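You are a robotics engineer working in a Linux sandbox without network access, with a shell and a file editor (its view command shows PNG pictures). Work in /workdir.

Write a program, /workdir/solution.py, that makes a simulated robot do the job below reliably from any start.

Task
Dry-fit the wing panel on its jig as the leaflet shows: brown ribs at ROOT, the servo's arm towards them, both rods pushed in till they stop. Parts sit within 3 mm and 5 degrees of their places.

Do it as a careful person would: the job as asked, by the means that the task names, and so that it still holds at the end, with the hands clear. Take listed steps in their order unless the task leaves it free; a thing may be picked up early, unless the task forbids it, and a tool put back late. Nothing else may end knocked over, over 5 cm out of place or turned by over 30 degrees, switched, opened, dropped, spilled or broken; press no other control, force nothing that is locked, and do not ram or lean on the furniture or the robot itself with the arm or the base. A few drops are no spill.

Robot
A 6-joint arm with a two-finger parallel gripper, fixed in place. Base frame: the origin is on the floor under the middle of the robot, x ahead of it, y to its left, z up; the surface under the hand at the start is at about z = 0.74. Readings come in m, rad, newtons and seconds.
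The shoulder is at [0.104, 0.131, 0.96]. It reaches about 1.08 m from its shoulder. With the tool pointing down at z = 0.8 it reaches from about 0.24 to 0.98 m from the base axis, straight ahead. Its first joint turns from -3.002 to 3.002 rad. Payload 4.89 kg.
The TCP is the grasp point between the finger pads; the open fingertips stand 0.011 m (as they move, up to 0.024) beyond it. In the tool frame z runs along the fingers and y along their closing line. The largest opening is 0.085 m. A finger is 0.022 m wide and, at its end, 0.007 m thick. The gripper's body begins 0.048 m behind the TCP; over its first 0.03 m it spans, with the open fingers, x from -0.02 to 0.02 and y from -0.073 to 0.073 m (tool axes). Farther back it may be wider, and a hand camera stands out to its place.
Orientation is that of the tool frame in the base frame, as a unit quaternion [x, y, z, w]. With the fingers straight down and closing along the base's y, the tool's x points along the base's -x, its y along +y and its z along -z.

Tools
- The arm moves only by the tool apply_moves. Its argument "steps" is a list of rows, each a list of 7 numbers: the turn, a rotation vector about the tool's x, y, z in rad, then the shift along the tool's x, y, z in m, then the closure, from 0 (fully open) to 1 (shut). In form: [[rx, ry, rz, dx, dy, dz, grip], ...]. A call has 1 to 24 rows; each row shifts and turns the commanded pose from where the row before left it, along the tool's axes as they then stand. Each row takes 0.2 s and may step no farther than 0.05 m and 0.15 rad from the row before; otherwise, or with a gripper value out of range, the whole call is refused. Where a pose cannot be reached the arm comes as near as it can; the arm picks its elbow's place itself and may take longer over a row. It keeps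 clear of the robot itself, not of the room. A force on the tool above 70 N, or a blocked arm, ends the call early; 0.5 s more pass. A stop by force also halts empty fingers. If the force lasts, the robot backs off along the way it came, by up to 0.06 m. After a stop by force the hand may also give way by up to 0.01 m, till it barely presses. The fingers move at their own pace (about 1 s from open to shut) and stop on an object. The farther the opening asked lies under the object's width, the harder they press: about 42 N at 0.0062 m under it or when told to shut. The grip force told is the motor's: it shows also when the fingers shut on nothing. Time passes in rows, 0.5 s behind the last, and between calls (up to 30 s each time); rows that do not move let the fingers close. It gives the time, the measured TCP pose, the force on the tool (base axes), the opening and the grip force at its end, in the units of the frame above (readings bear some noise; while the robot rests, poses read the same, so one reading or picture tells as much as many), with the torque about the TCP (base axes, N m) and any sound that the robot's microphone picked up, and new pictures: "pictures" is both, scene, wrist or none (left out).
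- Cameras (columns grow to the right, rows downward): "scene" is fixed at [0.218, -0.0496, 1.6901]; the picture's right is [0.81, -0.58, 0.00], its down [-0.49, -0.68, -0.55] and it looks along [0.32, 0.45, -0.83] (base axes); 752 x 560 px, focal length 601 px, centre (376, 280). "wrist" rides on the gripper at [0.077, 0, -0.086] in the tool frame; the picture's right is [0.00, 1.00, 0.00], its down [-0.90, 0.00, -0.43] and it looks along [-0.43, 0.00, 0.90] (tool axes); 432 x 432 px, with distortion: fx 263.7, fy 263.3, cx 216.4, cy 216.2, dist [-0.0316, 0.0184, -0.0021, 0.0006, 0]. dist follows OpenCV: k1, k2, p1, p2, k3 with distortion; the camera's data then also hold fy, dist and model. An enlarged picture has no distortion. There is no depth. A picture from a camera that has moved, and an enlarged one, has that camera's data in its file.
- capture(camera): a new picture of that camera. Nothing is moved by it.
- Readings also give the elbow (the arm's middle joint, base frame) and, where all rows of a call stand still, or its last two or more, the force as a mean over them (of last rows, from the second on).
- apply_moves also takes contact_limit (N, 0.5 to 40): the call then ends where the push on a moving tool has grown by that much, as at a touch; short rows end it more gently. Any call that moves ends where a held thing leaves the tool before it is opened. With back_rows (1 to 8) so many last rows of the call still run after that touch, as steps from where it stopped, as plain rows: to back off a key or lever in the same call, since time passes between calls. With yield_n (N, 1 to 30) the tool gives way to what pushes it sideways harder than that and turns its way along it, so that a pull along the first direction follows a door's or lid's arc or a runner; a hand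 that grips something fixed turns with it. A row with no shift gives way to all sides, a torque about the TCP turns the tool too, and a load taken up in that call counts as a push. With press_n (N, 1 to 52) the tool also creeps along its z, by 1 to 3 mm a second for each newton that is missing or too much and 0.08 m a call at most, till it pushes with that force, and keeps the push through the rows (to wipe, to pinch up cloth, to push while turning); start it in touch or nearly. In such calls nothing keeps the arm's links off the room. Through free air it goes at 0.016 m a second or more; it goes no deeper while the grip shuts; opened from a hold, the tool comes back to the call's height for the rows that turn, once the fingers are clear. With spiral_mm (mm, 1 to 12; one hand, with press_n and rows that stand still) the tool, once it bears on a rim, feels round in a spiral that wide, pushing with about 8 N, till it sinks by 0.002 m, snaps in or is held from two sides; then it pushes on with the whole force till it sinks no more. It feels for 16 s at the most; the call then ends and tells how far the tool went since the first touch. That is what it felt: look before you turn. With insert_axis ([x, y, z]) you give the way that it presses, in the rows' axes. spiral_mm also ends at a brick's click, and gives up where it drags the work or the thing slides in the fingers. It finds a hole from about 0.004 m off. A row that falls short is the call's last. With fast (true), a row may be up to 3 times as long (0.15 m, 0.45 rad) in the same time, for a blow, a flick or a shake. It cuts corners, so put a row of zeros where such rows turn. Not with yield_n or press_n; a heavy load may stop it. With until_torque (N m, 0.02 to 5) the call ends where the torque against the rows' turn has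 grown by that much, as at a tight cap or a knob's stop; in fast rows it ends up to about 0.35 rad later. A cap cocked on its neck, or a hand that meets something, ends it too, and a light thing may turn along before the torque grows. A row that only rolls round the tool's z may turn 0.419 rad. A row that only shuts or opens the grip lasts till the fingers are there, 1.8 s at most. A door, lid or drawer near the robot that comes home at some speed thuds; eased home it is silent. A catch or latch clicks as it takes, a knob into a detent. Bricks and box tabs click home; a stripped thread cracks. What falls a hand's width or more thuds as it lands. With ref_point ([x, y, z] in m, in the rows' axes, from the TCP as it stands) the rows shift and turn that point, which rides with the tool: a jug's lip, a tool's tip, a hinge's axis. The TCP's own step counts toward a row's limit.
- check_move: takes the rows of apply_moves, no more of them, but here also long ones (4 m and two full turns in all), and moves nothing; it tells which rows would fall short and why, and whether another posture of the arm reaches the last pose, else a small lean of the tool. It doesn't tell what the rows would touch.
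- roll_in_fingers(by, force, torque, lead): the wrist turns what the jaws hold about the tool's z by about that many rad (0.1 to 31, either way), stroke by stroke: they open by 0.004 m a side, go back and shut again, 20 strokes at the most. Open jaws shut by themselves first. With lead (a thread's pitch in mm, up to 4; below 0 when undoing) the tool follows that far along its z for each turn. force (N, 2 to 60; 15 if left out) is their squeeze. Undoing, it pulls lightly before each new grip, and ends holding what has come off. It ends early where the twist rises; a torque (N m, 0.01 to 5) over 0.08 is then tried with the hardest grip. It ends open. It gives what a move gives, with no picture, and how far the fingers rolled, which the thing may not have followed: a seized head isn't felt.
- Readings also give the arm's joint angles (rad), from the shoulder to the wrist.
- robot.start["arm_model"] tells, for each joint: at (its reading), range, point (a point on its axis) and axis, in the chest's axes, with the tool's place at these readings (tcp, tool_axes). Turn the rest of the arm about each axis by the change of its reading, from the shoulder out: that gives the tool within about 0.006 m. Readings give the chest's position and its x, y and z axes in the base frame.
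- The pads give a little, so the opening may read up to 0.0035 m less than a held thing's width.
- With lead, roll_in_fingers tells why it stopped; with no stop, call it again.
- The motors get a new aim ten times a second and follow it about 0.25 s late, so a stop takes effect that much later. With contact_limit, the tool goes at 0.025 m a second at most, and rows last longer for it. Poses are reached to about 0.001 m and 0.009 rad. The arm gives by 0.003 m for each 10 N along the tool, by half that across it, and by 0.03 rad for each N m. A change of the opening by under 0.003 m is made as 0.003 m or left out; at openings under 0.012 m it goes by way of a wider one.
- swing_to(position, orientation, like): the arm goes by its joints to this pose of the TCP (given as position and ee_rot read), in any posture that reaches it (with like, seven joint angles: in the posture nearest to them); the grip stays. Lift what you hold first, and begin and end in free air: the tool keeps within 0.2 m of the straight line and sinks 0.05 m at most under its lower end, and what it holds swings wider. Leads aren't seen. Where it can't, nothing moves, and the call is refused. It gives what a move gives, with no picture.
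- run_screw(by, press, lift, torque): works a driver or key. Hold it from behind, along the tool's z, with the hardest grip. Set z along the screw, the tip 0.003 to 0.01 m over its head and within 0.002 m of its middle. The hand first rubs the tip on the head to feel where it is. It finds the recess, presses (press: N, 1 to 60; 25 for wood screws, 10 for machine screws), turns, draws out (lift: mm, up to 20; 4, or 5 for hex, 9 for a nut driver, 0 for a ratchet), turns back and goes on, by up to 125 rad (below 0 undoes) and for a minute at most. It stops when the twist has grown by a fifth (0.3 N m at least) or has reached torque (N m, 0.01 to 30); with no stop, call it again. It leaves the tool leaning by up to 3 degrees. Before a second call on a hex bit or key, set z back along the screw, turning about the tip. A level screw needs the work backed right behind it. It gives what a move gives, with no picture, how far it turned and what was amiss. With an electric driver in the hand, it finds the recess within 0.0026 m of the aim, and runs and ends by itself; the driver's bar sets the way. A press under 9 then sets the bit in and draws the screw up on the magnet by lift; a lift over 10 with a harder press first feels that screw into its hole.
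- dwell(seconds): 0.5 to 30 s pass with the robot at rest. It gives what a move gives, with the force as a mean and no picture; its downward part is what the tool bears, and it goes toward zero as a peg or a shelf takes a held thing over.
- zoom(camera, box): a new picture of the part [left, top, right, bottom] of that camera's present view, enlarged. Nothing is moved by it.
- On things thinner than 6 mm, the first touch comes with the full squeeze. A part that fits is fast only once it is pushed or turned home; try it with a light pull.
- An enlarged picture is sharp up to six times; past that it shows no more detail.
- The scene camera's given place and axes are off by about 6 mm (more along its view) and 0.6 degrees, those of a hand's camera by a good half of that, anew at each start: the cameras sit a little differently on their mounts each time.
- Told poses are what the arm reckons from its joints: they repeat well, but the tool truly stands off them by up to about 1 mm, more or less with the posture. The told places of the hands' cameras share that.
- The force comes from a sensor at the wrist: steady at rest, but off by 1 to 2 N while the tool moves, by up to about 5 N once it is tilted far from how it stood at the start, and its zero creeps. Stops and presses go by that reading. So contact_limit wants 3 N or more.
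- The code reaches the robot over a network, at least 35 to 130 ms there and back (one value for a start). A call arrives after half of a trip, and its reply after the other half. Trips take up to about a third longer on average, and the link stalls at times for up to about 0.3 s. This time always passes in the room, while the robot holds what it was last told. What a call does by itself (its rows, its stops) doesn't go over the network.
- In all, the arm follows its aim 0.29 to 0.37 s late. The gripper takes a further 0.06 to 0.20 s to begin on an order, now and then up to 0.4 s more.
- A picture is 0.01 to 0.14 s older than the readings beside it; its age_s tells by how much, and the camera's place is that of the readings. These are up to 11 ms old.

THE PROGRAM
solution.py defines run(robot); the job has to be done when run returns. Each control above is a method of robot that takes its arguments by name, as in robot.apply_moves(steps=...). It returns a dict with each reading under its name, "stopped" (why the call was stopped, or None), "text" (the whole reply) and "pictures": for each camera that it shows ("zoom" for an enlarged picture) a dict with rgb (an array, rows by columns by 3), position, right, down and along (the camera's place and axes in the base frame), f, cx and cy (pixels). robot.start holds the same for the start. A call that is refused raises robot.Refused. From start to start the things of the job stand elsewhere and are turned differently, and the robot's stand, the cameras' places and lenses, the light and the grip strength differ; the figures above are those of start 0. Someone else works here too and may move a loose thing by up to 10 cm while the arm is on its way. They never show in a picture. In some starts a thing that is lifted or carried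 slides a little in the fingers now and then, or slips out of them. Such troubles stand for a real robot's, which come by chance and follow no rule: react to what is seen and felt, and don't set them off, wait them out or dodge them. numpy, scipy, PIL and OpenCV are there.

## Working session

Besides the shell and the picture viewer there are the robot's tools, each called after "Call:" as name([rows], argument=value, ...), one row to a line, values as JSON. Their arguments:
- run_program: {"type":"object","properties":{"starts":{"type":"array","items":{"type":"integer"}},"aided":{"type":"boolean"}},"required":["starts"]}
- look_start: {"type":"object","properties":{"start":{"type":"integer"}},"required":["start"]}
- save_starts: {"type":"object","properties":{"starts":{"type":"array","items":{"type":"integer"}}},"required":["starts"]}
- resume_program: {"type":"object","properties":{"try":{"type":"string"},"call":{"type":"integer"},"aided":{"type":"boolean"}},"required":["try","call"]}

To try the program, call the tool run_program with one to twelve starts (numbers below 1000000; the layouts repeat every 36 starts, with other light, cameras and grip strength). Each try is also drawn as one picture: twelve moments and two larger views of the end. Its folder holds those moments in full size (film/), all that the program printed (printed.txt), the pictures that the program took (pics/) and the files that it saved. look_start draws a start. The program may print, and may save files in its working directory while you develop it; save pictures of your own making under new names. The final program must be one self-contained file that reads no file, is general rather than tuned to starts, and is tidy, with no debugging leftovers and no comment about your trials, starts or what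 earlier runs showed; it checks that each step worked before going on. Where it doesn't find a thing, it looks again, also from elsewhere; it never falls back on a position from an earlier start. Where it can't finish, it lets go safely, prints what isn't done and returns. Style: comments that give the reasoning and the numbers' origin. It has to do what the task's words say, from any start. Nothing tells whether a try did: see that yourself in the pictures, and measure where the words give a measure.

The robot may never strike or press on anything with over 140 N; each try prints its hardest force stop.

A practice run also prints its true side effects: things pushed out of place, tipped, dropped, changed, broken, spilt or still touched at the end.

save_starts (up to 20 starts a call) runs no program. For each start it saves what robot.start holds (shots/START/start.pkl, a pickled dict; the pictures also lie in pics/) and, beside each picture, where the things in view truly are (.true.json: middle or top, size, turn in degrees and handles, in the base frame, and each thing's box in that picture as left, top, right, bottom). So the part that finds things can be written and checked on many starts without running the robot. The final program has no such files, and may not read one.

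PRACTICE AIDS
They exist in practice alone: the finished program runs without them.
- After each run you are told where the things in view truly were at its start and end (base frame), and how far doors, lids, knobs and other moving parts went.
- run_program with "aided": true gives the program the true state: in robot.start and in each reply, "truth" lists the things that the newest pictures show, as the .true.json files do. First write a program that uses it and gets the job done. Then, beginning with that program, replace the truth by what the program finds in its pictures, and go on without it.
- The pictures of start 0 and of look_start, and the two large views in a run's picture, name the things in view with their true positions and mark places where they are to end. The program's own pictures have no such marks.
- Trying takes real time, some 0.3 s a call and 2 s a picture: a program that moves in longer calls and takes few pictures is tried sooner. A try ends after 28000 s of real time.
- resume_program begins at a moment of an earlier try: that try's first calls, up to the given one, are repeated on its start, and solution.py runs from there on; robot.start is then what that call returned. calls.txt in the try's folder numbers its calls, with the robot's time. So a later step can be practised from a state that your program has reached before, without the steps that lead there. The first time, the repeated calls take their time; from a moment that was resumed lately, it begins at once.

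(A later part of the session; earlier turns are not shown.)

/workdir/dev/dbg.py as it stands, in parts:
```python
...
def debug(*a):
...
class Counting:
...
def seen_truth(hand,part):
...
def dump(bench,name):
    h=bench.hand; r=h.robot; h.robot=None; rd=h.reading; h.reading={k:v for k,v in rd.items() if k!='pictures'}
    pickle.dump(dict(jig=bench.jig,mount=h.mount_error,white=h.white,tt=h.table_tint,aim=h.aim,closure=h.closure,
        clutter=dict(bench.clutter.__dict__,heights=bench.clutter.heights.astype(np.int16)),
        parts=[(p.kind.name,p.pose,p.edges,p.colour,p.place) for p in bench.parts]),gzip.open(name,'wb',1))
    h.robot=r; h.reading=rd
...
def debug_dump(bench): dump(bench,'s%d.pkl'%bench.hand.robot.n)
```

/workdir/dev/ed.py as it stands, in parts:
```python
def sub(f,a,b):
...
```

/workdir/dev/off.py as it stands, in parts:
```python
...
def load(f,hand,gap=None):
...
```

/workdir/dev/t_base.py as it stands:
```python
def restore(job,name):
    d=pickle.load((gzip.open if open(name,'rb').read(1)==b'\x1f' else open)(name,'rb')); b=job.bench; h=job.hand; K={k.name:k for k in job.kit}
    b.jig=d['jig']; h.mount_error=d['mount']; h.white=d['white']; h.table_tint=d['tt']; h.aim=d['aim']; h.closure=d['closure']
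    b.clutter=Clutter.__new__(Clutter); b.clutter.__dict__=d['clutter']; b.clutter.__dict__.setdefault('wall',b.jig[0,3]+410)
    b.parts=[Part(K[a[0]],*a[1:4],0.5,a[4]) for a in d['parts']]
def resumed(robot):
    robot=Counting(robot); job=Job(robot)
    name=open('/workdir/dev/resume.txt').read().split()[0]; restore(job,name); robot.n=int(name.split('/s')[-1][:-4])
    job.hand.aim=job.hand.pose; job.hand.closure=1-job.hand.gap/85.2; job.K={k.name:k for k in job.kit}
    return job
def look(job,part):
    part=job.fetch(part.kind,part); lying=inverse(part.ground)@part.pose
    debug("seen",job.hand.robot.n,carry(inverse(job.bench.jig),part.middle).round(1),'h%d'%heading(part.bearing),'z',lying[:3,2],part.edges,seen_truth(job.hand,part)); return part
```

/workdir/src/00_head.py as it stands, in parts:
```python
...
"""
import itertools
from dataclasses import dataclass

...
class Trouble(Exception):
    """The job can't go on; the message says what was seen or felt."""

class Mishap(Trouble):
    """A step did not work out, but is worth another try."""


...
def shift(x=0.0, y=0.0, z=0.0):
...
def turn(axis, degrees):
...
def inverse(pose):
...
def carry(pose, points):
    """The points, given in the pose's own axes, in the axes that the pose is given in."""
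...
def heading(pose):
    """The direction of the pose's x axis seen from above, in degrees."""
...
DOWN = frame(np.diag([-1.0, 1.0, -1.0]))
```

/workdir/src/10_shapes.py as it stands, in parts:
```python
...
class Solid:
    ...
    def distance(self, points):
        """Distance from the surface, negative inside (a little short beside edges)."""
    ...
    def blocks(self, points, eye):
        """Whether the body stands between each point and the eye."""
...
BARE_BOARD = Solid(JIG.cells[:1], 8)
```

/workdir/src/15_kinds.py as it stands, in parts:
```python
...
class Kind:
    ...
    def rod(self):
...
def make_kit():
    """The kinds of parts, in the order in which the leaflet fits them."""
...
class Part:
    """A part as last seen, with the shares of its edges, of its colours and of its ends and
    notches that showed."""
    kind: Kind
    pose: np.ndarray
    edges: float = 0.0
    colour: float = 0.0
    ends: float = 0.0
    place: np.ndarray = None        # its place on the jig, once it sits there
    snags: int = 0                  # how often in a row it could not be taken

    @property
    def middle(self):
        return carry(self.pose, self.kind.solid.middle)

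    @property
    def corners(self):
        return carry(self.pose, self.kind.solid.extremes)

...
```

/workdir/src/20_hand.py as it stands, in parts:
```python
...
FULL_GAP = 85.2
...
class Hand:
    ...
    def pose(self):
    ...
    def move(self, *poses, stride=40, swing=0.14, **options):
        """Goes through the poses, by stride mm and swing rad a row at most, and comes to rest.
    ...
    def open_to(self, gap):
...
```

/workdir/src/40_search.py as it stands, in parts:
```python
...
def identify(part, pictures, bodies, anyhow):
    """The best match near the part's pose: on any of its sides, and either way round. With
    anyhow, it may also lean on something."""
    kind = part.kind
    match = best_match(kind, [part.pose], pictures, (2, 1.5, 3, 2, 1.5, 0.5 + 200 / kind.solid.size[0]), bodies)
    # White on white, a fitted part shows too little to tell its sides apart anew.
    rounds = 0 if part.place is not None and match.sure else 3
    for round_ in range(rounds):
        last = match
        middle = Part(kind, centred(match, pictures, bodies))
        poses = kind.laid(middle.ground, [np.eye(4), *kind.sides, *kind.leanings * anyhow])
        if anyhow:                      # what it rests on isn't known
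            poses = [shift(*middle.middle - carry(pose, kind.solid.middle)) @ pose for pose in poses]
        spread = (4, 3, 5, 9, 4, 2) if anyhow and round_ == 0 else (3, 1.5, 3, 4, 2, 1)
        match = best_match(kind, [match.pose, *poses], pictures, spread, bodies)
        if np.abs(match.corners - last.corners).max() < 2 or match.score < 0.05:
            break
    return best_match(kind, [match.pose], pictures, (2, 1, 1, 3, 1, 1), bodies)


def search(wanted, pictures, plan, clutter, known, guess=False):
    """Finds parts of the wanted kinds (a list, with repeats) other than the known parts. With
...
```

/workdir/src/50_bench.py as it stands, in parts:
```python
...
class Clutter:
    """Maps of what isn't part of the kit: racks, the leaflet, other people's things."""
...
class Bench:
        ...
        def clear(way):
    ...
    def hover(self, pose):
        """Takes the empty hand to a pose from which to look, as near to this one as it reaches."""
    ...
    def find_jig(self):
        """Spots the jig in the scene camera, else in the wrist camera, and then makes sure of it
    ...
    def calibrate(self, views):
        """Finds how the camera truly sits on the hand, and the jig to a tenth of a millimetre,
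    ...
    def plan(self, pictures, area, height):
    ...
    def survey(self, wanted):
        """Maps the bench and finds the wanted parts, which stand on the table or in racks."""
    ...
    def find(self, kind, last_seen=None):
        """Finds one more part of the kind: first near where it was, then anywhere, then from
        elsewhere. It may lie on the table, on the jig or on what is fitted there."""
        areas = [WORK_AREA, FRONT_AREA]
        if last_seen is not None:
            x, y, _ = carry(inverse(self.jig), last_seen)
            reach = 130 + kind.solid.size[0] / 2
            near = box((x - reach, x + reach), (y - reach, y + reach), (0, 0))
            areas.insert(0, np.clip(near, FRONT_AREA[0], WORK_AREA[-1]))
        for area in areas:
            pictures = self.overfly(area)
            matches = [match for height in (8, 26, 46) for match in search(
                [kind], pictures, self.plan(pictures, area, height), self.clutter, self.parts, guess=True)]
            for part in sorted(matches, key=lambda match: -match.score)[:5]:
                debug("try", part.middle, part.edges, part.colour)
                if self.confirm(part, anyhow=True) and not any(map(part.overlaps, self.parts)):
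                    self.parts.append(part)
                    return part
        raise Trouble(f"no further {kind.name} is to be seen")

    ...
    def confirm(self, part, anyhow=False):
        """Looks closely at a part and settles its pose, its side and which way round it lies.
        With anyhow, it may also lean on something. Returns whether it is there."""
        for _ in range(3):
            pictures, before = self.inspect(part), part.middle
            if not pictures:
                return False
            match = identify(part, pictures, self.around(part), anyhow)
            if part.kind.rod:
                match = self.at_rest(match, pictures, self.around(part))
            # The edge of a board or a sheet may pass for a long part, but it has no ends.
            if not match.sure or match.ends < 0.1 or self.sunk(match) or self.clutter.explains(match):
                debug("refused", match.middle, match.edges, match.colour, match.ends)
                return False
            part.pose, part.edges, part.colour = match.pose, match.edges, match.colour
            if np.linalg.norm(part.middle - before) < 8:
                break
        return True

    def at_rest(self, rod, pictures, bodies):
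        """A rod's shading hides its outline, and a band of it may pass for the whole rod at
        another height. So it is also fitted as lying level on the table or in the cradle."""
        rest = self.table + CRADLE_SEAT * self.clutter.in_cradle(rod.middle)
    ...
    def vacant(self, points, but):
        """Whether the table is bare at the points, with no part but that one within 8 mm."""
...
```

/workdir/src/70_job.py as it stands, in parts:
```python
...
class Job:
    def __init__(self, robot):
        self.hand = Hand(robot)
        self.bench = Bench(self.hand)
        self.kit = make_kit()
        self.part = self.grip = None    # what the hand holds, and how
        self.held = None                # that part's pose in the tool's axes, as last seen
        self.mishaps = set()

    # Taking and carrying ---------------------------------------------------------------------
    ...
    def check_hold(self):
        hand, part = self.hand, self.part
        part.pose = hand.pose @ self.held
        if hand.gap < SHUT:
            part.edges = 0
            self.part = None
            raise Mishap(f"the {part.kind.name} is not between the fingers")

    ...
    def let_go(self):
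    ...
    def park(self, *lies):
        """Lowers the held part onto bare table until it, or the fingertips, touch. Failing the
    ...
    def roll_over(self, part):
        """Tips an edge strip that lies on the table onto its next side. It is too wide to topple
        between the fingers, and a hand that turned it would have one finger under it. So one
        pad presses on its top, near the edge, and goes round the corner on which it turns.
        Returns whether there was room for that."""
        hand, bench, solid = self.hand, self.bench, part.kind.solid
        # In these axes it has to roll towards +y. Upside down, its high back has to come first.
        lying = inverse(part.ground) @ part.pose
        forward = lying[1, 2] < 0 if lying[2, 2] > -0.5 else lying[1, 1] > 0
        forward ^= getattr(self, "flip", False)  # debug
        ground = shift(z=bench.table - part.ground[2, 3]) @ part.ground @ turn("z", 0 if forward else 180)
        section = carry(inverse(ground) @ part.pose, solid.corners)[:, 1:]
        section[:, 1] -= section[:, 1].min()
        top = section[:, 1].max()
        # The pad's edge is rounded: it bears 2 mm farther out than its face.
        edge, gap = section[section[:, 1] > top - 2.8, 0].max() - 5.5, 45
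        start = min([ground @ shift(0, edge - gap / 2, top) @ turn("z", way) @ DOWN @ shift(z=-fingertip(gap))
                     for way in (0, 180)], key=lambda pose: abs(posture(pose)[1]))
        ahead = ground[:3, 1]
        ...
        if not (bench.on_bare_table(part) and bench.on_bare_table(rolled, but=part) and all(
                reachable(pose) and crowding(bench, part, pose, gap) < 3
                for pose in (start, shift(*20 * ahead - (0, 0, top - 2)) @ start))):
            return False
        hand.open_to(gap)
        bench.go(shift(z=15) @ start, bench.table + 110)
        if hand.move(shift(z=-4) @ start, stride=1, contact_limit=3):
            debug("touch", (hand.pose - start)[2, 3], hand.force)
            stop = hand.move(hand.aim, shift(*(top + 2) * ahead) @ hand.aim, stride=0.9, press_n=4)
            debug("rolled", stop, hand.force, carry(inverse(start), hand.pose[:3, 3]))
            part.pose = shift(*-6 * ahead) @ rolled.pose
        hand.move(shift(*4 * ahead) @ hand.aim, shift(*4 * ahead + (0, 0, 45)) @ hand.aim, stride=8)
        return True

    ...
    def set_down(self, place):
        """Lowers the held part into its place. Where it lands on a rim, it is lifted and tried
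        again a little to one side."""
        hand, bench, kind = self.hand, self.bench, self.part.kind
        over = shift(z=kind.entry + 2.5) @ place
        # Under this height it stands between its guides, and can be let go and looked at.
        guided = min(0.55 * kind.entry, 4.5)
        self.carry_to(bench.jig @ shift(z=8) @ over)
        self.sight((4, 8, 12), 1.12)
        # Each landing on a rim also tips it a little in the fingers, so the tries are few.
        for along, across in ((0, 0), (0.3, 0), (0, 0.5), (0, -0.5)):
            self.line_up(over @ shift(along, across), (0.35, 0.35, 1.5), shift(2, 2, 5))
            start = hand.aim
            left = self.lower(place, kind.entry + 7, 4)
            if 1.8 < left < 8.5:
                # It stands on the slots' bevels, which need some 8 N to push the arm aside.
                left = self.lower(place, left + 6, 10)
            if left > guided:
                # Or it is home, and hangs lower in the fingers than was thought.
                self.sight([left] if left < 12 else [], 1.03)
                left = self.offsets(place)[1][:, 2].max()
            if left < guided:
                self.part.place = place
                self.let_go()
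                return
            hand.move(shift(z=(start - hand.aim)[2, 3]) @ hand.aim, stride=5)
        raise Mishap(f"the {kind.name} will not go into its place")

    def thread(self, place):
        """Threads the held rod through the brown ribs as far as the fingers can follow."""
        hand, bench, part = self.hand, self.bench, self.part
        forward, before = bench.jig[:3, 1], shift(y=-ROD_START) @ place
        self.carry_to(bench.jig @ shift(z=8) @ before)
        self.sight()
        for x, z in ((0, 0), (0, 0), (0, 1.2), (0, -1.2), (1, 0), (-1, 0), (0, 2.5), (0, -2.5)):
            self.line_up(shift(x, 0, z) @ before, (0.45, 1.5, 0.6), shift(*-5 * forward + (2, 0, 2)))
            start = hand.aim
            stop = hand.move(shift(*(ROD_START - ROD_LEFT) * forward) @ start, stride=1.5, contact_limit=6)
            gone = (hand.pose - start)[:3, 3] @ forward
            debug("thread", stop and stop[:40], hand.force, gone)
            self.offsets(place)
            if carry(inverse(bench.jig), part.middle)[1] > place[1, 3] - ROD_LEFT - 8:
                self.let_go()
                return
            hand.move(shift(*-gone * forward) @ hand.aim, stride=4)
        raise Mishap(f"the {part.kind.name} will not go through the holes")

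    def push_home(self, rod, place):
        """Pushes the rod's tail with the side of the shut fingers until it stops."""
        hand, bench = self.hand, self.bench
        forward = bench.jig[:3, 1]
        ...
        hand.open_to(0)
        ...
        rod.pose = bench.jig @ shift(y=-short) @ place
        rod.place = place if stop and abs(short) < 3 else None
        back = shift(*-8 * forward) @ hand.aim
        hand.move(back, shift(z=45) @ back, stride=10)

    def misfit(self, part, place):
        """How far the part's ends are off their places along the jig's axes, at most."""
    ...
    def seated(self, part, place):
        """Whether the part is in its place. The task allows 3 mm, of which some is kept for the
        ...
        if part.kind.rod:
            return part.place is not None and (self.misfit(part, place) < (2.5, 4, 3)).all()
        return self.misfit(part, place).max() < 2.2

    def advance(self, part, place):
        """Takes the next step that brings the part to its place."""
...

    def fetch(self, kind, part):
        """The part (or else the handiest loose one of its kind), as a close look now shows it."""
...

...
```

```bash
cd /workdir; cat > /tmp/e3.py <<'E'
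import sys; sys.path.insert(0,'dev')
from ed import sub
sub('src/70_job.py','''            stop = hand.move(hand.aim, shift(*(top + 2) * ahead) @ hand.aim, stride=0.9, press_n=4)
            debug("rolled", stop, hand.force, carry(inverse(start), hand.pose[:3, 3]))
''','''            hand.move(hand.aim, shift(*(top + 2) * ahead) @ hand.aim, stride=0.9, press_n=4)
            hand.aim = hand.pose
''')
sub('src/70_job.py','''        forward ^= getattr(self, "flip", False)  # debug
''','')
sub('src/70_job.py','''pad presses on its top, near the edge, and goes round the corner on which it turns.
        Returns whether there was room for that."""''','''pad presses on its top, near the edge, and draws that forward until the strip falls over.
        Returns whether there was room for that."""''')
sub('src/50_bench.py','''            part.pose, part.edges, part.colour = match.pose, match.edges, match.colour
            if np.linalg.norm(part.middle - before) < 8:
                break
        return True
''','''            part.pose, part.edges, part.colour = match.pose, match.edges, match.colour
            height = part.corners[:, 2].min() - self.table
            if height > 5 and self.vacant(part.axis, part):     # nothing would hold it up there
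                part.pose = shift(z=-height) @ part.pose
            elif np.linalg.norm(part.middle - before) < 8:
                return True
        return False
''')
sub('src/50_bench.py','''        for _ in range(3):
            pictures, before''','''        for _ in range(4):
            pictures, before''')
s=open('src/70_job.py').read()
a=s.index('    def fetch(self, kind, part):')
s=s[:a]+'''    # The whole ---------------------------------------------------------------------------------

    def fetch(self, kind):
        """The handiest loose part of the kind, as a close look now shows it."""
        bench = self.bench
        loose = [part for part in bench.parts if part.kind is kind and part.place is None]
        # The one last handled comes first. What can't be taken time and again may be no part at
        # all, so another is looked for before that one gets its next turn.
        part = min(loose, default=None, key=lambda part: (
            part.snags // 4, part is not self.last, not part.upright, np.linalg.norm(part.middle - bench.jig[:3, 3])))
        if part is None:
            return bench.find(kind)
        if part.snags // 4 > part.searches:
            part.searches += 1
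            with contextlib.suppress(Lost):
                return bench.find(kind)
        if part.edges and bench.confirm(part):
            return part
        bench.parts.remove(part)
        return bench.find(kind, part.middle)

    def free_hand(self):
        """After a mishap: lays down what is held, and rises clear."""
        hand = self.hand
        with contextlib.suppress(Trouble):
            if self.part:
                self.check_hold()
                self.park(self.part.lie)
        if self.part:
            self.let_go()
        hand.move(shift(z=max(self.bench.table + 110 - hand.aim[2, 3], 0)) @ hand.aim, stride=15)

    def audit(self):
        """Looks again at the fitted parts. Those that a later part crosses are held by it."""
        bench = self.bench
        fitted = [part for _, place in self.steps for part in bench.parts if part.place is place]
        outlines = [carry(part.place, part.kind.solid.extremes)[:, :2] for part in fitted]
        for k, (part, outline) in enumerate(zip(fitted, outlines)):
            if not any((later.min(0) < outline.max(0) - 2).all() and (later.max(0) > outline.min(0) + 2).all()
                       for later in outlines[k + 1:]):
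                if not (bench.confirm(part) and self.seated(part, part.place)):
                    debug("AUDIT", part.kind.name, self.misfit(part, part.place))
                    part.place = None
        self.in_doubt = False

    def left_to_do(self):
        """The kinds and places that are still to be fitted, in the leaflet's order."""
        return [(kind, place) for kind, place in self.steps
                if not any(part.place is place for part in self.bench.parts)]

    def work_on(self, kind, place):
        """Looks at a part, and either finds it in its place or takes the next step with it."""
        bench = self.bench
        part = self.last = self.fetch(kind)
        debug("seen", self.hand.robot.n, carry(inverse(self.bench.jig), part.middle).round(1), "h%d tilt %d" % (heading(part.bearing), np.degrees(np.arccos(part.pose[2, 2]))), part.edges, part.colour, "mis %.1f" % self.misfit(part, place).max(), seen_truth(self.hand, part))
        debug_dump(self.bench)
        if self.seated(part, place):
            part.place = place
            return
        part.let_in = False
        # A mishap may have upset what was fitted before. That shows once the jig is clear.
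        if self.in_doubt and BARE_BOARD.distance(carry(inverse(bench.jig), part.axis)).min() > 40:
            self.audit()
        else:
            self.advance(part, place)

    def assemble(self):
        """Fits part after part until a last look finds nothing amiss."""
        tries = collections.Counter()
        while self.left_to_do() or self.in_doubt:
            kind, place = (self.left_to_do() or self.steps)[0]
            if not tries[id(place)]: debug("=====", kind.name, self.hand.robot.n)
            tries[id(place)] += 1
            if tries[id(place)] > 30:
                raise Trouble(f"the {kind.name} could not be fitted")
            try:
                if self.left_to_do():
                    self.work_on(kind, place)
                    self.in_doubt |= not self.left_to_do()
                else:
                    self.audit()
            except Mishap as mishap:
                if str(mishap) not in self.mishaps:
                    print(f"Trying again: {mishap}.")
                self.mishaps.add(str(mishap))
                debug("MISHAP", mishap)
                self.free_hand()

    def withdraw(self):
        """Leaves the hand open and well over everything."""
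        hand = self.hand
        if self.bench.clutter:
            self.free_hand()
            with contextlib.suppress(Mishap):
                self.bench.hover(self.bench.jig @ shift(-60, 0, 250) @ DOWN)
        hand.open_to(FULL_GAP)


def run(robot):
    robot = Counting(robot)  # debug
    job = Job(robot)
    try:
        if not debug_resume(job):
            job.bench.calibrate(job.bench.find_jig())
            job.bench.survey([kind for kind, _ in job.steps])
        job.assemble()
        print("The wing panel is dry-fitted.")
    except (Trouble, robot.Refused) as trouble:
        debug("TROUBLE", trouble)
        print(f"Stopped: {trouble}. Not fitted: {', '.join(kind.name for kind, _ in job.left_to_do())}.")
    job.withdraw()
'''
open('src/70_job.py','w').write(s)
sub('src/70_job.py','''        self.kit = make_kit()
''','''        self.steps = [(kind, place) for kind in make_kit() for place in kind.places]
''')
sub('src/70_job.py','''        self.mishaps = set()
''','''        self.last = None                # the part last worked on
        self.in_doubt = False           # whether fitted parts may have been upset
        self.mishaps = set()
''')
sub('src/70_job.py','''                self.part.place = place
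                self.let_go()''','''                self.part.let_in = True
                self.let_go()''')
sub('src/70_job.py','''        rod.place = place if stop and abs(short) < 3 else None
''','''        rod.let_in = bool(stop) and abs(short) < 3
''')
sub('src/70_job.py','return part.place is not None and (self.misfit','return part.let_in and (self.misfit')
sub('src/70_job.py','''            part.edges = 0
            self.part = None
''','''            part.edges, self.part, self.in_doubt = 0, None, True
''')
sub('src/70_job.py','''        raise Mishap(f"the {kind.name} will not go into its place")''','''        self.in_doubt = True
        raise Mishap(f"the {kind.name} will not go into its place")''')
sub('src/70_job.py','''        raise Mishap(f"the {part.kind.name} will not go through the holes")''','''        self.in_doubt = True
        raise Mishap(f"the {part.kind.name} will not go through the holes")''')
sub('src/15_kinds.py','''    place: np.ndarray = None        # its place on the jig, once it sits there
    snags: int = 0                  # how often in a row it could not be taken
''','''    place: np.ndarray = None        # its place on the jig, once it was seen to sit there
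    let_in: bool = False            # whether it was last felt to go home
    snags: int = 0                  # how often in a row it could not be taken
    searches: int = 0               # how often another was looked for instead
''')
sub('src/40_search.py','rounds = 0 if part.place is not None and match.sure else 3','rounds = 0 if part.let_in and match.sure else 3')
sub('src/00_head.py','import itertools\n','import collections\nimport contextlib\nimport itertools\n')
sub('src/00_head.py','''class Mishap(Trouble):''','''class Lost(Trouble):
    """A part is nowhere to be seen."""


class Mishap(Trouble):''')
sub('src/50_bench.py','raise Trouble(f"no further','raise Lost(f"no further')
# dev
s=open('dev/dbg.py').read()
s=s.replace("p.edges,p.colour,p.place) for p","p.edges,p.colour,p.place,p.let_in) for p")
s+='''
def restore(job,name):
    d=pickle.load((gzip.open if open(name,'rb').read(1)==b'\\x1f' else open)(name,'rb')); b=job.bench; h=job.hand; K=job.K={k.name:k for k,_ in job.steps}
    b.jig=d['jig']; h.mount_error=d['mount']; h.white=d['white']; h.table_tint=d['tt']; h.aim=d['aim']; h.closure=d['closure']
    b.clutter=Clutter.__new__(Clutter); b.clutter.__dict__=d['clutter']; b.clutter.__dict__.setdefault('wall',b.jig[0,3]+410)
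    def place(k,p): return None if p is None else min(k.places,key=lambda q:np.linalg.norm((q-p)[:3,3]))
    b.parts=[Part(K[a[0]],*a[1:4],0.5,place(K[a[0]],a[4]),a[5] if len(a)>5 else a[4] is not None) for a in d['parts']]
def debug_resume(job):
    robot=job.hand.robot
    if not robot.start['time_s']>0: return False
    name,*opt=open('/workdir/dev/resume.txt').read().split(); restore(job,name); robot.n=int(name.split('/s')[-1][:-4])
    job.hand.aim=job.hand.pose
    if opt:
        robot.n=int(opt[0]); job.hand.closure=float(np.clip(1-job.hand.gap/85.2,0,1))
    if len(opt)>1: job.steps=job.steps[:len(job.steps)-len(job.left_to_do())+int(opt[1])]
    done=[p for p in job.bench.parts if p.place is None]
    job.last=min(done,key=lambda p:np.linalg.norm(p.middle-job.hand.pose[:3,3]),default=None)
    return True
'''
open('dev/dbg.py','w').write(s)
open('dev/t_base.py','w').write('''def resumed(robot):
    job=Job(Counting(robot)); debug_resume(job); return job
def look(job,part):
    job.last=part; part=job.fetch(part.kind); lying=inverse(part.ground)@part.pose
    debug("seen",job.hand.robot.n,carry(inverse(job.bench.jig),part.middle).round(1),'h%d'%heading(part.bearing),'z',lying[:3,2],part.edges,seen_truth(job.hand,part)); return part
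''')
sub('dev/off.py',"; job.K={k.name:k for k in job.kit}","")
E
python3 /tmp/e3.py; rm dev/t_run.py; dev/build.sh dev/dbg.py; cat > dev/lg.sh <<'E'
#!/bin/bash
# lg.sh run : compact log
grep -v '^match\|^bar\|^held\|^redness\|^hover\|^   jig\|^truth\|^FOUND' /workdir/runs/$1/log.txt | cut -c1-150 | sed 's/stopped in row/r/; s/: the force on the tool//'
E
cat > dev/sum.py <<'E'
import sys,re,glob
# one line per part unless something went wrong with it
for run in sys.argv[1:]:
  for d in sorted(glob.glob('/workdir/runs/'+run+'*')):
    print('##',d.split('/')[-1]); blocks=open(d+'/log.txt').read().split('===== ')
    for b in blocks[1:]:
        L=[l for l in b.split('\n') if l and not re.match(r'match|bar|held|redness|hover|   jig|truth|FOUND|plan|grip|rest|touch',l)]
        seen=[l for l in L if l.startswith('seen')]
        if len(seen)==2 and not any(re.match('MISHAP|refused|AUDIT|TROUBLE|STOP',l) for l in L) and sum(l.startswith(('down 4','thread')) for l in L)==1: continue
        print('=',L[0]); out=[]
        for l in L[1:]:
            if l.startswith('seen'):
                m=re.match(r'seen (\d+) \[(.*?)\] (h\S+) tilt (\d+) (\S+) (\S+) mis (\S+) ?(TRUE (.{1,8}) \[(.*?)\])?',l)
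                err=max(abs(float(x)) for x in m[10].split()) if m[10] else 0
                out.append('\n  %s (%s) %s t%s e%s m%s%s:'%(m[1],' '.join('%d'%float(x) for x in m[2].split()),m[3],m[4],m[5],m[7],' ERR%d'%err if err>2 and 'servo' not in L[0][-10:] else ''))
            elif l.startswith('down'): out.append('d'+l.split()[2][:-1])
            elif l.startswith('try'): out.append('try')
            elif l.startswith('refused'): out.append('no')
            elif l.startswith('thread'): out.append('th'+l.split()[-1][:-3])
            elif l.startswith('push'): out.append('push')
            else: out.append(l.replace('MISHAP the','!')[:60])
        print(' '.join(out)[:1500].lstrip('\n'))
E
python3 dev/sum.py 028_start37
```

```text
## 028_start37
= servo tray 193 196.14
  197 (164 69 0) h0 t0 e0.48 m166.1: d4.6 d4.5 d0.4 
  240 (-2 0 14) h0 t0 e0.42 m0.4:
= pale rib 440 428.74
  445 (-5 407 3) h0 t0 e0.53 m341.6: d13.8 d13.1 d12.5 d12.4 d11.7 d10.5 ! pale rib will not go into its place 
  526 (-164 0 -3) h90 t0 e0.51 m240.1: d0.5 
  552 (0 66 14) h0 t0 e0.46 m0.3:
= black rod 700 672.46
  704 (138 -101 13) h90 t1 e0.28 m156.9 ERR7: ! fingers shut on nothing at the black rod no try no try 
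  736 (142 -104 5) h90 t0 e0.29 m160.9: SLID -4.08 th10 th9 th9 th9 th9 th10 th9 th10 ! black rod will not go through the holes 
  812 (-164 0 -13) h90 t0 e0.38 m146.6: SLID -3.99 th9 th9 th10 th9 th9 th10 th10 th9 ! black rod will not go through the holes 
  892 (-165 0 -13) h90 t0 e0.36 m147.4: SLID -4.28 th9 th9 th9 th9 th9 th9 th9 th69 push 
  986 (-17 -131 11) h-89 t1 e0.46 m1.7:
= steel rod 986 964.97
  990 (176 -105 4) h90 t0 e0.31 m131.4: th68 push 
  1022 (45 -130 8) h90 t0 e0.39 m2.4: push 
  1032 (45 -130 8) h-89 t0 e0.36 m2.2:
```

Call:
run_program(starts=[42,53,38,36], aided=true)

```text
start 42: the program ran to its end; ended at 1557 s after 961 calls; force stops 0; side effects: none; picture: runs/032_start42/film.png
truly, at the start (base frame, m): tip plate middle [0.569, 0.672, 0.766], turned -90.0 degrees; pale rib middle [0.569, 0.817, 0.762], turned -90.0 degrees; pale rib middle [0.569, 0.788, 0.762], turned -90.0 degrees; pale rib middle [0.569, 0.73, 0.762], turned -90.0 degrees; pale rib middle [0.569, 0.701, 0.762], turned -90.0 degrees; pale rib middle [0.569, 0.614, 0.762], turned -90.0 degrees; root rib middle [0.569, 0.759, 0.762], turned -90.0 degrees; root rib middle [0.569, 0.643, 0.762], turned -90.0 degrees; slotted spar middle [0.644, 0.172, 0.747], turned 1.0 degrees; slotted spar middle [0.64, 0.129, 0.759], turned -1.0 degrees; leading edge strip middle [0.644, 0.086, 0.76], turned 0.0 degrees; trailing edge strip middle [0.644, 0.055, 0.758], turned 0.0 degrees; top spar middle [0.644, 0.024, 0.755], turned 0.0 degrees; top spar middle [0.799, -0.033, 0.743], turned 2.0 degrees; wing joiner rod middle [0.717, 0.275, 0.764], turned -90.0 degrees; locating rod middle [0.751, 0.275, 0.763], turned -90.0 degrees
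truly, at the end (base frame, m): tip plate middle [0.575, 0.534, 0.776], turned -90.0 degrees; pale rib middle [0.575, 0.49, 0.772], turned -90.0 degrees; pale rib middle [0.575, 0.446, 0.772], turned -90.0 degrees; pale rib middle [0.575, 0.402, 0.772], turned -90.0 degrees; pale rib middle [0.575, 0.358, 0.772], turned -90.0 degrees; pale rib middle [0.575, 0.315, 0.772], turned -90.0 degrees; root rib middle [0.575, 0.271, 0.772], turned -90.0 degrees; root rib middle [0.575, 0.227, 0.772], turned -90.0 degrees; slotted spar middle [0.543, 0.381, 0.765], turned 90.0 degrees; slotted spar middle [0.603, 0.381, 0.765], turned 90.0 degrees; leading edge strip middle [0.498, 0.38, 0.766], turned -90.0 degrees; trailing edge strip middle [0.652, 0.381, 0.764], turned -90.0 degrees; top spar middle [0.543, 0.375, 0.782], turned -90.0 degrees; top spar middle [0.603, 0.375, 0.777], turned -90.0 degrees; wing joiner rod middle [0.556, 0.248, 0.77], turned -90.0 degrees; locating rod middle [0.619, 0.248, 0.767], turned 90.0 degrees
Trying again: the slotted spar is not between the fingers.
Trying again: the trailing edge strip is not between the fingers.
Trying again: the brown rib will not go into its place.
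Trying again: the pale rib will not go into its place.
The wing panel is dry-fitted.

start 53: the program ran to its end; ended at 1474 s after 922 calls; force stops 0; side effects: none; picture: runs/032_start53/film.png
truly, at the start (base frame, m): tip plate middle [0.569, 0.621, 0.766], turned -90.0 degrees; pale rib middle [0.569, 0.766, 0.762], turned -90.0 degrees; pale rib middle [0.569, 0.737, 0.762], turned -90.0 degrees; pale rib middle [0.569, 0.679, 0.762], turned -90.0 degrees; pale rib middle [0.569, 0.65, 0.762], turned -90.0 degrees; pale rib middle [0.569, 0.563, 0.762], turned -90.0 degrees; root rib middle [0.569, 0.708, 0.762], turned -90.0 degrees; root rib middle [0.569, 0.592, 0.762], turned -90.0 degrees; slotted spar middle [0.62, 0.137, 0.742], turned 3.0 degrees; slotted spar middle [0.644, 0.067, 0.759], turned 0.0 degrees; leading edge strip middle [0.644, 0.036, 0.76], turned 0.0 degrees; trailing edge strip middle [0.644, 0.005, 0.758], turned 0.0 degrees; top spar middle [0.644, -0.026, 0.755], turned 0.0 degrees; top spar middle [0.644, -0.057, 0.755], turned 0.0 degrees; wing joiner rod middle [0.717, 0.225, 0.764], turned -90.0 degrees; locating rod middle [0.751, 0.225, 0.763], turned -90.0 degrees
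truly, at the end (base frame, m): tip plate middle [0.576, 0.484, 0.776], turned -90.0 degrees; pale rib middle [0.576, 0.44, 0.772], turned -90.0 degrees; pale rib middle [0.575, 0.396, 0.772], turned -90.0 degrees; pale rib middle [0.575, 0.352, 0.772], turned -90.0 degrees; pale rib middle [0.575, 0.308, 0.772], turned -90.0 degrees; pale rib middle [0.575, 0.265, 0.772], turned -90.0 degrees; root rib middle [0.575, 0.22, 0.772], turned -89.0 degrees; root rib middle [0.575, 0.176, 0.772], turned -90.0 degrees; slotted spar middle [0.603, 0.33, 0.765], turned 90.0 degrees; slotted spar middle [0.543, 0.33, 0.765], turned 90.0 degrees; leading edge strip middle [0.498, 0.33, 0.766], turned -90.0 degrees; trailing edge strip middle [0.653, 0.33, 0.764], turned -90.0 degrees; top spar middle [0.543, 0.326, 0.782], turned 90.0 degrees; top spar middle [0.603, 0.326, 0.777], turned -90.0 degrees; wing joiner rod middle [0.556, 0.197, 0.77], turned 90.0 degrees; locating rod middle [0.619, 0.198, 0.767], turned 90.0 degrees
Trying again: the brown rib will not go into its place.
Trying again: the top spar is not between the fingers.
The wing panel is dry-fitted.

start 38: the program ran to its end; ended at 1127 s after 723 calls; force stops 0; side effects: none; picture: runs/032_start38/film.png
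truly, at the start (base frame, m): tip plate middle [0.569, 0.671, 0.766], turned -90.0 degrees; pale rib middle [0.569, 0.816, 0.762], turned -90.0 degrees; pale rib middle [0.569, 0.787, 0.762], turned -90.0 degrees; pale rib middle [0.569, 0.729, 0.762], turned -90.0 degrees; pale rib middle [0.569, 0.7, 0.762], turned -90.0 degrees; pale rib middle [0.569, 0.613, 0.762], turned -90.0 degrees; root rib middle [0.569, 0.758, 0.762], turned -90.0 degrees; root rib middle [0.569, 0.642, 0.762], turned -90.0 degrees; slotted spar middle [0.577, 0.151, 0.756], turned -5.0 degrees; slotted spar middle [0.555, 0.191, 0.747], turned -1.0 degrees; leading edge strip middle [0.644, 0.086, 0.76], turned 0.0 degrees; trailing edge strip middle [0.793, -0.053, 0.746], turned -174.0 degrees; top spar middle [0.644, 0.024, 0.755], turned 0.0 degrees; top spar middle [0.644, -0.007, 0.755], turned 0.0 degrees; wing joiner rod middle [0.717, 0.275, 0.764], turned -90.0 degrees; locating rod middle [0.751, 0.275, 0.763], turned -90.0 degrees
truly, at the end (base frame, m): tip plate middle [0.575, 0.534, 0.776], turned -90.0 degrees; pale rib middle [0.575, 0.49, 0.772], turned -90.0 degrees; pale rib middle [0.575, 0.446, 0.772], turned -90.0 degrees; pale rib middle [0.575, 0.402, 0.772], turned -90.0 degrees; pale rib middle [0.575, 0.358, 0.772], turned -90.0 degrees; pale rib middle [0.575, 0.315, 0.772], turned -90.0 degrees; root rib middle [0.575, 0.27, 0.772], turned -90.0 degrees; root rib middle [0.575, 0.226, 0.772], turned -90.0 degrees; slotted spar middle [0.603, 0.38, 0.765], turned 90.0 degrees; slotted spar middle [0.543, 0.38, 0.765], turned 90.0 degrees; leading edge strip middle [0.498, 0.38, 0.766], turned -90.0 degrees; trailing edge strip middle [0.653, 0.38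, 0.764], turned -90.0 degrees; top spar middle [0.543, 0.374, 0.782], turned -90.0 degrees; top spar middle [0.603, 0.374, 0.777], turned -90.0 degrees; wing joiner rod middle [0.557, 0.247, 0.77], turned -90.0 degrees; locating rod middle [0.62, 0.248, 0.767], turned 90.0 degrees
The wing panel is dry-fitted.

start 36: the program ran to its end; ended at 1305 s after 861 calls; force stops 0; side effects: none; picture: runs/032_start36/film.png
truly, at the start (base frame, m): tip plate middle [0.569, 0.722, 0.766], turned -90.0 degrees; pale rib middle [0.569, 0.867, 0.762], turned -90.0 degrees; pale rib middle [0.569, 0.838, 0.762], turned -90.0 degrees; pale rib middle [0.569, 0.78, 0.762], turned -90.0 degrees; pale rib middle [0.569, 0.751, 0.762], turned -90.0 degrees; pale rib middle [0.569, 0.664, 0.762], turned -90.0 degrees; root rib middle [0.569, 0.809, 0.762], turned -90.0 degrees; root rib middle [0.569, 0.693, 0.762], turned -90.0 degrees; slotted spar middle [0.583, 0.221, 0.742], turned -9.0 degrees; slotted spar middle [0.704, 0.074, 0.756], turned -1.0 degrees; leading edge strip middle [0.644, 0.136, 0.76], turned 0.0 degrees; trailing edge strip middle [0.644, 0.105, 0.758], turned 0.0 degrees; top spar middle [0.563, -0.032, 0.743], turned -173.0 degrees; top spar middle [0.644, 0.043, 0.755], turned 0.0 degrees; wing joiner rod middle [0.717, 0.325, 0.764], turned -90.0 degrees; locating rod middle [0.751, 0.325, 0.763], turned -90.0 degrees
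truly, at the end (base frame, m): tip plate middle [0.575, 0.584, 0.776], turned -90.0 degrees; pale rib middle [0.575, 0.54, 0.772], turned -90.0 degrees; pale rib middle [0.575, 0.496, 0.772], turned -90.0 degrees; pale rib middle [0.575, 0.452, 0.772], turned -90.0 degrees; pale rib middle [0.575, 0.408, 0.772], turned -90.0 degrees; pale rib middle [0.575, 0.364, 0.772], turned -90.0 degrees; root rib middle [0.576, 0.321, 0.772], turned -90.0 degrees; root rib middle [0.576, 0.276, 0.772], turned -90.0 degrees; slotted spar middle [0.603, 0.43, 0.765], turned 90.0 degrees; slotted spar middle [0.543, 0.43, 0.765], turned 90.0 degrees; leading edge strip middle [0.498, 0.43, 0.766], turned -90.0 degrees; trailing edge strip middle [0.653, 0.43, 0.764], turned -90.0 degrees; top spar middle [0.603, 0.424, 0.777], turned 90.0 degrees; top spar middle [0.543, 0.424, 0.782], turned -90.0 degrees; wing joiner rod middle [0.557, 0.297, 0.77], turned -90.0 degrees; locating rod middle [0.62, 0.298, 0.767], turned -90.0 degrees
The wing panel is dry-fitted.
```

```bash
cd /workdir; python3 dev/sum.py 032
```

```text
## 032_start36
= slotted spar 88
  94 (8 -208 -15) h171 t91 e0.64 minf: topple None 6.80 
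  126 (-163 -13 -10) h-89 t0 e0.60 m192.4: d0.8 
  157 (27 0 6) h-89 t0 e0.56 m0.3:
= servo tray 231
  235 (164 70 0) h0 t0 e0.44 m166.2 ERR85: d4.1 d3.8 d3.7 d3.4 d0.2 
  290 (-2 0 14) h0 t0 e0.47 m0.7 ERR29:
= pale rib 523
  529 (-5 436 3) h0 t0 e0.51 m326.5: SLID -8.23 d11.3 SLID -10.87 
  565 (0 109 22) h0 t4 e0.48 m14.2: d0.1 
  598 (0 109 13) h0 t0 e0.46 m0.2:
= top spar 634
  641 (69 -386 -2) h0 t4 e0.61 m537.4: d6.7 d6.6 d1.4 
  688 (-32 -5 24) h-90 t4 e0.66 m0.7:
= black rod 725
no try no try no try no try 
  759 (143 -105 5) h89 t0 e0.32 m161.1: th68 push 
  791 (-18 -130 11) h89 t1 e0.47 m2.4:
## 032_start38
= pale rib 322
  327 (-6 233 4) h0 t0 e0.52 m299.5: d9.9 d2.9 d2.9 
  375 (0 -66 13) h0 t0 e0.45 m0.3:
= top spar 539
  546 (69 -355 -2) h0 t4 e0.65 m506.5: d5.6 d5.4 d-0.2 
  589 (-32 -5 24) h-89 t4 e0.61 m0.8:
## 032_start42
= slotted spar 55
  62 (69 -207 -11) h0 t0 e0.56 m369.8: STOP stopped in row 4: the held thing left the tool; the com ! slotted spar is not between the fingers try 
  95 (69 -207 -11) h0 t0 e0.55 m370.8: d0.8 
  122 (-31 0 6) h89 t0 e0.53 m0.8:
= slotted spar 122
  128 (65 -251 1) h179 t0 e0.62 m412.6: 
  140 (65 -251 0) h179 t0 e0.60 m412.7: d0.0 
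  167 (28 0 7) h-89 t0 e0.59 m0.5:
= trailing edge strip 200
  206 (69 -325 0) h179 t0 e0.62 m489.3: ! trailing edge strip is not between the fingers try 
  234 (70 -324 0) h179 t4 e0.58 m488.8: 
  258 (70 -325 0) h179 t0 e0.58 m489.1: d0.2 
  285 (77 0 5) h89 t1 e0.34 m0.4:
= brown rib 344
  349 (-6 262 4) h0 t0 e0.58 m416.7: d10.4 d0.4 
  389 (1 -154 13) h0 t0 e0.52 m0.3:
= brown rib 389
  395 (-6 378 4) h0 t0 e0.57 m488.5: d9.6 d8.7 d7.9 d6.4 d6.5 d6.0 ! brown rib will not go into its place 
  462 (-164 0 -4) h89 t0 e0.63 m240.7: 
  476 (-164 0 -4) h89 t0 e0.65 m240.7: d-0.5 
  502 (0 -109 13) h0 t0 e0.50 m0.6:
= pale rib 533
  539 (-6 320 3) h0 t0 e0.54 m342.2: d6.6 d5.3 d6.3 d6.3 d5.4 d4.6 d6.4 d6.4 ! pale rib will not go into its place 
  610 (-165 0 -4) h89 t0 e0.58 m241.8: 
  634 (-165 0 -4) h89 t0 e0.57 m241.8: d0.2 
  658 (0 -22 14) h0 t0 e0.48 m0.3:
## 032_start53
= slotted spar 88
  94 (45 -192 -15) h-176 t87 e0.62 minf: 
  114 (-164 1 -16) h-89 t88 e0.61 minf: topple None 4.00 
  142 (-164 1 -11) h-90 t0 e0.62 m193.0: d3.2 d0.0 
  179 (28 0 7) h-90 t0 e0.57 m0.5:
= brown rib 307
  312 (-6 262 3) h0 t0 e0.59 m416.7: d7.9 d7.7 d10.1 d6.0 d0.0 
  364 (1 -153 13) h0 t0 e0.49 m0.9:
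= brown rib 364
  370 (-6 378 3) h0 t0 e0.59 m488.6: d11.6 d11.6 d11.7 d12.7 ! brown rib will not go into its place 
  433 (-164 -2 -4) h90 t0 e0.63 m241.4: 
  447 (-164 -2 -4) h90 t0 e0.65 m241.3: d0.2 
  475 (0 -110 13) h0 t0 e0.47 m0.7:
= tip plate 649
  654 (-6 291 8) h0 t0 e0.65 m137.7: d8.6 d1.1 
  692 (0 154 17) h0 t0 e0.55 m0.5:
= top spar 692
  699 (69 -355 -2) h0 t4 e0.65 m506.8: STOP stopped in row 12: the held thing left the tool; the co ! top spar is not between the fingers try 
  729 (-1 -205 -14) h168 t4 e0.74 m325.0: d0.8 
  756 (-31 -5 24) h-89 t4 e0.65 m0.5:
= top spar 756
  762 (70 -386 -2) h0 t4 e0.67 m537.8: 
  783 (69 -387 -2) h0 t0 e0.68 m537.9: d-0.5 
  810 (27 -5 18) h-90 t1 e0.55 m0.3:
```

```bash
cd /workdir; cat > dev/ribs.py <<'E'
import glob,re,sys
import numpy as np
rows=[]
for f in sorted(sum([glob.glob('runs/%s*/log.txt'%a) for a in sys.argv[2:]],[])):
    kind=None;prev=[];first=False
    for l in open(f):
        if l.startswith('====='): kind=l[6:]
        if l.startswith('grip'): first=True
        if l.startswith('plan'): plan=np.array(re.findall(r'\[([^\]]*)\]',l)[0].split(),float)
        if l.startswith('held'): held=np.array(re.findall(r'\[([^\]]*)\]',l)[0].split(),float)
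        if l.startswith('truth'): tr=l.split(']')[-2].split('[')[-1]+l.split(']')[-1].strip('\n')
        if l.startswith('   jig'):
            v=re.findall(r'\[([^\]]*)\]',l); prev.append(np.array(v[1].split()+v[2].split(),float))
        if l.startswith('down 4') and first and re.search(sys.argv[1],kind):
            first=False; rows.append((float(l.split()[2]),prev[-2][0],prev[-2][1],prev[-2][4],prev[-1][0],prev[-1][1],prev[-1][3],prev[-1][4],plan[3],plan[4],plan[5],f[5:16],kind.strip()[:14],held,tr))
np.set_printoptions(precision=1,suppress=True,floatmode='fixed')
for r in sorted(rows,key=lambda r:r[0]): print('%4.1f bef %4.1f %4.1f (%3.1f) at %4.1f %4.1f (%3.1f %3.1f) plan %3d %3d %4d %s %s %s %s'%r)
E
python3 dev/ribs.py 'rib|plate' 032
```

```text
-1.1 bef -0.0 -0.1 (0.2) at  0.3  0.1 (0.0 0.3) plan -38   0  174 032_start38 pale rib 441 [-0.2 -0.1  0.1  0.1 -0.2 -0.2] -0.32 -0.31  0.76 -90.00 0
-0.7 bef  0.3  0.2 (0.1) at  0.3  0.3 (0.0 0.1) plan  38   0 -174 032_start36 brown rib 349 [ 0.1  0.0  0.1  0.2 -0.1 -0.0]  0.48 -0.56  0.28 -90.00 0
-0.6 bef -0.2  0.1 (0.1) at  0.1  0.2 (0.0 0.1) plan   0   0   89 032_start42 brown rib 389 [ 0.3  0.0 -0.0 -0.0 -0.0 -0.0] -0.02  0.05  1.05 -90.00 0
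-0.4 bef  0.0 -0.1 (0.2) at  0.2 -0.3 (0.0 0.2) plan   0 -11    0 032_start53 pale rib 613 [-0.0  0.2  0.0 -0.1  0.0 -0.1] -0.56 -0.79  0.25 -90.00 0
-0.3 bef  0.1 -0.2 (0.1) at  0.3 -0.0 (0.0 0.1) plan   0   0    0 032_start53 pale rib 545 [ 0.2  0.1  0.0 -0.0  0.0 -0.1] -0.85 -0.36  0.7  -90.00 0
-0.2 bef -0.0  0.3 (0.1) at  0.1  0.3 (0.0 0.2) plan   0   0    0 032_start53 pale rib 581 [-0.2  0.1  0.0 -0.1  0.0 -0.1] -0.82 -1.09  0.42 -90.00 0
-0.2 bef -0.3  0.3 (0.1) at  0.2 -0.0 (0.1 0.1) plan -38   0  174 032_start38 pale rib 472 [-0.3 -0.2 -0.1  0.1  0.2 -0.0]  0.49 -0.72  0.14 -90.00 1
-0.1 bef  0.2  0.1 (0.1) at  0.5  0.2 (0.0 0.1) plan   0 -11    0 032_start38 brown rib 292 [ 0.2  0.2  0.0  0.0 -0.0 -0.1] -0.51 -0.37  0.63 -90.00 0
-0.1 bef  0.2  0.2 (0.1) at  0.0  0.3 (0.0 0.1) plan   0   0    0 032_start53 pale rib 475 [ 0.2  0.2  0.0 -0.1  0.0 -0.1]  0.19 -0.67 -0.3  -90.00 0
-0.1 bef  0.0  0.0 (0.1) at  0.2 -0.1 (0.0 0.1) plan   0   0    0 032_start42 tip plate 753 [ 0.3  0.0 -0.0  0.0 -0.0 -0.1] 0.56 0.73 0.42 -90.00 0
-0.0 bef -0.0  0.1 (0.1) at  0.3  0.3 (0.0 0.1) plan   0   0    0 032_start42 pale rib 658 [-0.1  0.0 -0.0  0.1 -0.0 -0.1] 0.17 0.95 0.43 -90.00 1
 0.0 bef  0.1  0.1 (0.1) at  0.2  0.1 (0.0 0.1) plan   0   0    0 032_start42 pale rib 502 [ 0.0  0.0  0.0  0.0  0.0 -0.1] 0.48 0.28 0.51 -90.00 0
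 0.1 bef -0.4 -0.0 (0.2) at  0.0 -0.3 (0.1 0.2) plan   0 -11    0 032_start36 pale rib 446 [ 0.0  0.1  0.0  0.1  0.0 -0.0] 0.24 0.3  0.24 -90.00 1
 0.1 bef -0.3  0.3 (0.1) at  0.2  0.4 (0.1 0.1) plan   0   0    0 032_start36 pale rib 380 [-0.1  0.1  0.0  0.1  0.0  0.0]  0.83 -0.3   0.29 -90.00 0
 0.2 bef  0.0 -0.1 (0.2) at -0.1  0.1 (0.0 0.1) plan   0   3    0 032_start36 pale rib 523 [0.2 0.1 0.1 0.2 0.0 0.0]  0.91 -0.39 -0.22 -90.00 0
 0.2 bef  0.2 -0.0 (0.2) at  0.3 -0.2 (0.0 0.1) plan -38   0  174 032_start42 pale rib 722 [ 0.2 -0.0 -0.0 -0.0  0.0 -0.1] -0.37  0.69 -0.04 -90.00 0
 0.2 bef -0.1  0.2 (0.1) at  0.1  0.3 (0.0 0.1) plan   0   0   89 032_start42 pale rib 533 [ 0.1  0.0  0.0  0.0  0.0 -0.0] 0.17 0.93 0.04 -90.00 1
 0.2 bef  0.1 -0.0 (0.2) at  0.3  0.1 (0.0 0.2) plan   0   0    0 032_start38 tip plate 509 [ 0.3  0.1  0.1 -0.2  0.0 -0.1] -0.4  -0.11  0.06 -90.00 0
 0.2 bef  0.0  0.1 (0.2) at -0.1 -0.3 (0.0 0.2) plan   0   0   89 032_start53 brown rib 364 [-0.1  0.2  0.0 -0.1  0.0 -0.1] -0.37 -1.12 -0.51 -90.00 0
 0.3 bef -0.2  0.2 (0.1) at -0.0  0.2 (0.0 0.2) plan   0   0    0 032_start36 brown rib 320 [ 0.1  0.2  0.0  0.2  0.0 -0.0]  0.84 -0.48 -0.1  -90.00 0
 0.4 bef -0.3  0.1 (0.1) at -0.2 -0.2 (0.0 0.1) plan   0   0    0 032_start53 pale rib 510 [-0.1  0.1 -0.0 -0.1 -0.0 -0.1] -0.33 -0.46  0.05 -90.00 1
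 0.6 bef -0.2 -0.1 (0.0) at -0.2  0.4 (0.0 0.0) plan   0   0    0 032_start38 brown rib 263 [ 0.1  0.2  0.0 -0.2 -0.0  0.1]  0.34 -0.39 -0.14 -90.00 0
 0.6 bef -0.0  0.3 (0.1) at -0.2 -0.1 (0.0 0.1) plan   0   0    0 032_start36 tip plate 598 [ 0.1  0.0  0.0  0.1 -0.0 -0.0]  0.44  0.21 -0.92 -90.00 0
 0.7 bef -0.4  0.1 (0.2) at  0.0  0.5 (0.0 0.2) plan   0 -11    0 032_start42 pale rib 690 [ 0.0  0.0  0.0  0.0 -0.0 -0.1]  0.14  1.07 -0.71 -90.00 0
 0.7 bef -0.0 -0.3 (0.0) at  0.1 -0.1 (0.0 0.0) plan   0   0    0 032_start38 pale rib 375 [-0.2  0.2 -0.0  0.0  0.0 -0.1]  0.24 -0.44 -1.13 -90.00 2
 0.7 bef -0.0 -0.1 (0.2) at  0.1  0.2 (0.0 0.2) plan   0   0    0 032_start38 pale rib 409 [-0.1  0.1  0.0 -0.1  0.0 -0.1]  0.31 -0.69 -0.24 -90.00 0
 1.1 bef -0.2 -0.2 (0.2) at -0.3  0.0 (0.0 0.2) plan   0   0    0 032_start36 pale rib 414 [-0.3 -0.0 -0.0 -0.1  0.0  0.0]  0.45 -0.43 -2.8  -90.00 3
 2.2 bef  0.3  0.0 (0.1) at -0.7 -0.0 (0.1 0.1) plan  64   0 -167 032_start36 pale rib 486 [-0.4  0.0 -0.1  0.0  0.1  0.0]  0.1  -0.54 -0.44 -90.00 0
 6.6 bef  0.1 -0.1 (0.2) at  0.3  0.0 (0.1 0.2) plan   0   0    0 032_start42 pale rib 533 [ 0.0  0.0  0.0  0.0  0.0 -0.0] -0.2   0.29  0.98 -90.00 1
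 7.9 bef  0.1  0.1 (0.1) at  0.9  0.1 (0.0 0.1) plan   0   0    0 032_start53 brown rib 307 [ 0.0  0.2 -0.1 -0.1 -0.1 -0.1] -0.76 -0.37  0.41 -90.00 0
 8.6 bef -0.0 -0.1 (0.2) at -0.1  0.2 (0.1 0.2) plan   0   0    0 032_start53 tip plate 649 [ 0.5  0.1 -0.0 -0.1 -0.0 -0.1]  0.61 -0.84 -0.56 -90.00 0
 9.7 bef  0.3 -0.2 (0.1) at  0.6 -0.1 (0.1 0.1) plan   0 -11    0 032_start42 brown rib 389 [ 0.2  0.0 -0.0  0.0 -0.0 -0.0] -0.09  0.62  0.64 -90.00 0
10.0 bef -0.2  0.3 (0.3) at -0.4  0.3 (0.1 0.3) plan   0   0    0 032_start38 pale rib 322 [-0.2  0.2 -0.0 -0.0 -0.0 -0.2]  0.41 -0.49 -0.61 -90.00 0
10.4 bef  0.1 -0.0 (0.1) at  1.3  0.1 (0.1 0.2) plan   0   0    0 032_start42 brown rib 344 [-0.0  0.0 -0.0  0.0 -0.0 -0.0] -0.09 -0.05  0.62 -90.00 0
11.3 bef  0.2 -0.0 (0.2) at -0.3 -0.0 (0.1 0.2) plan -62 -12  163 032_start36 pale rib 523 [-0.7  0.0 -8.2 -0.0  0.1 -0.1]  0.6  -0.53 -0.01 -90.00 2
11.7 bef -0.2  0.1 (0.2) at -0.1  0.2 (0.1 0.2) plan   0   0    0 032_start53 brown rib 364 [-0.2  0.1 -0.0 -0.0 -0.0 -0.1] -3.07 -0.2  -2.51 -90.00 4
```

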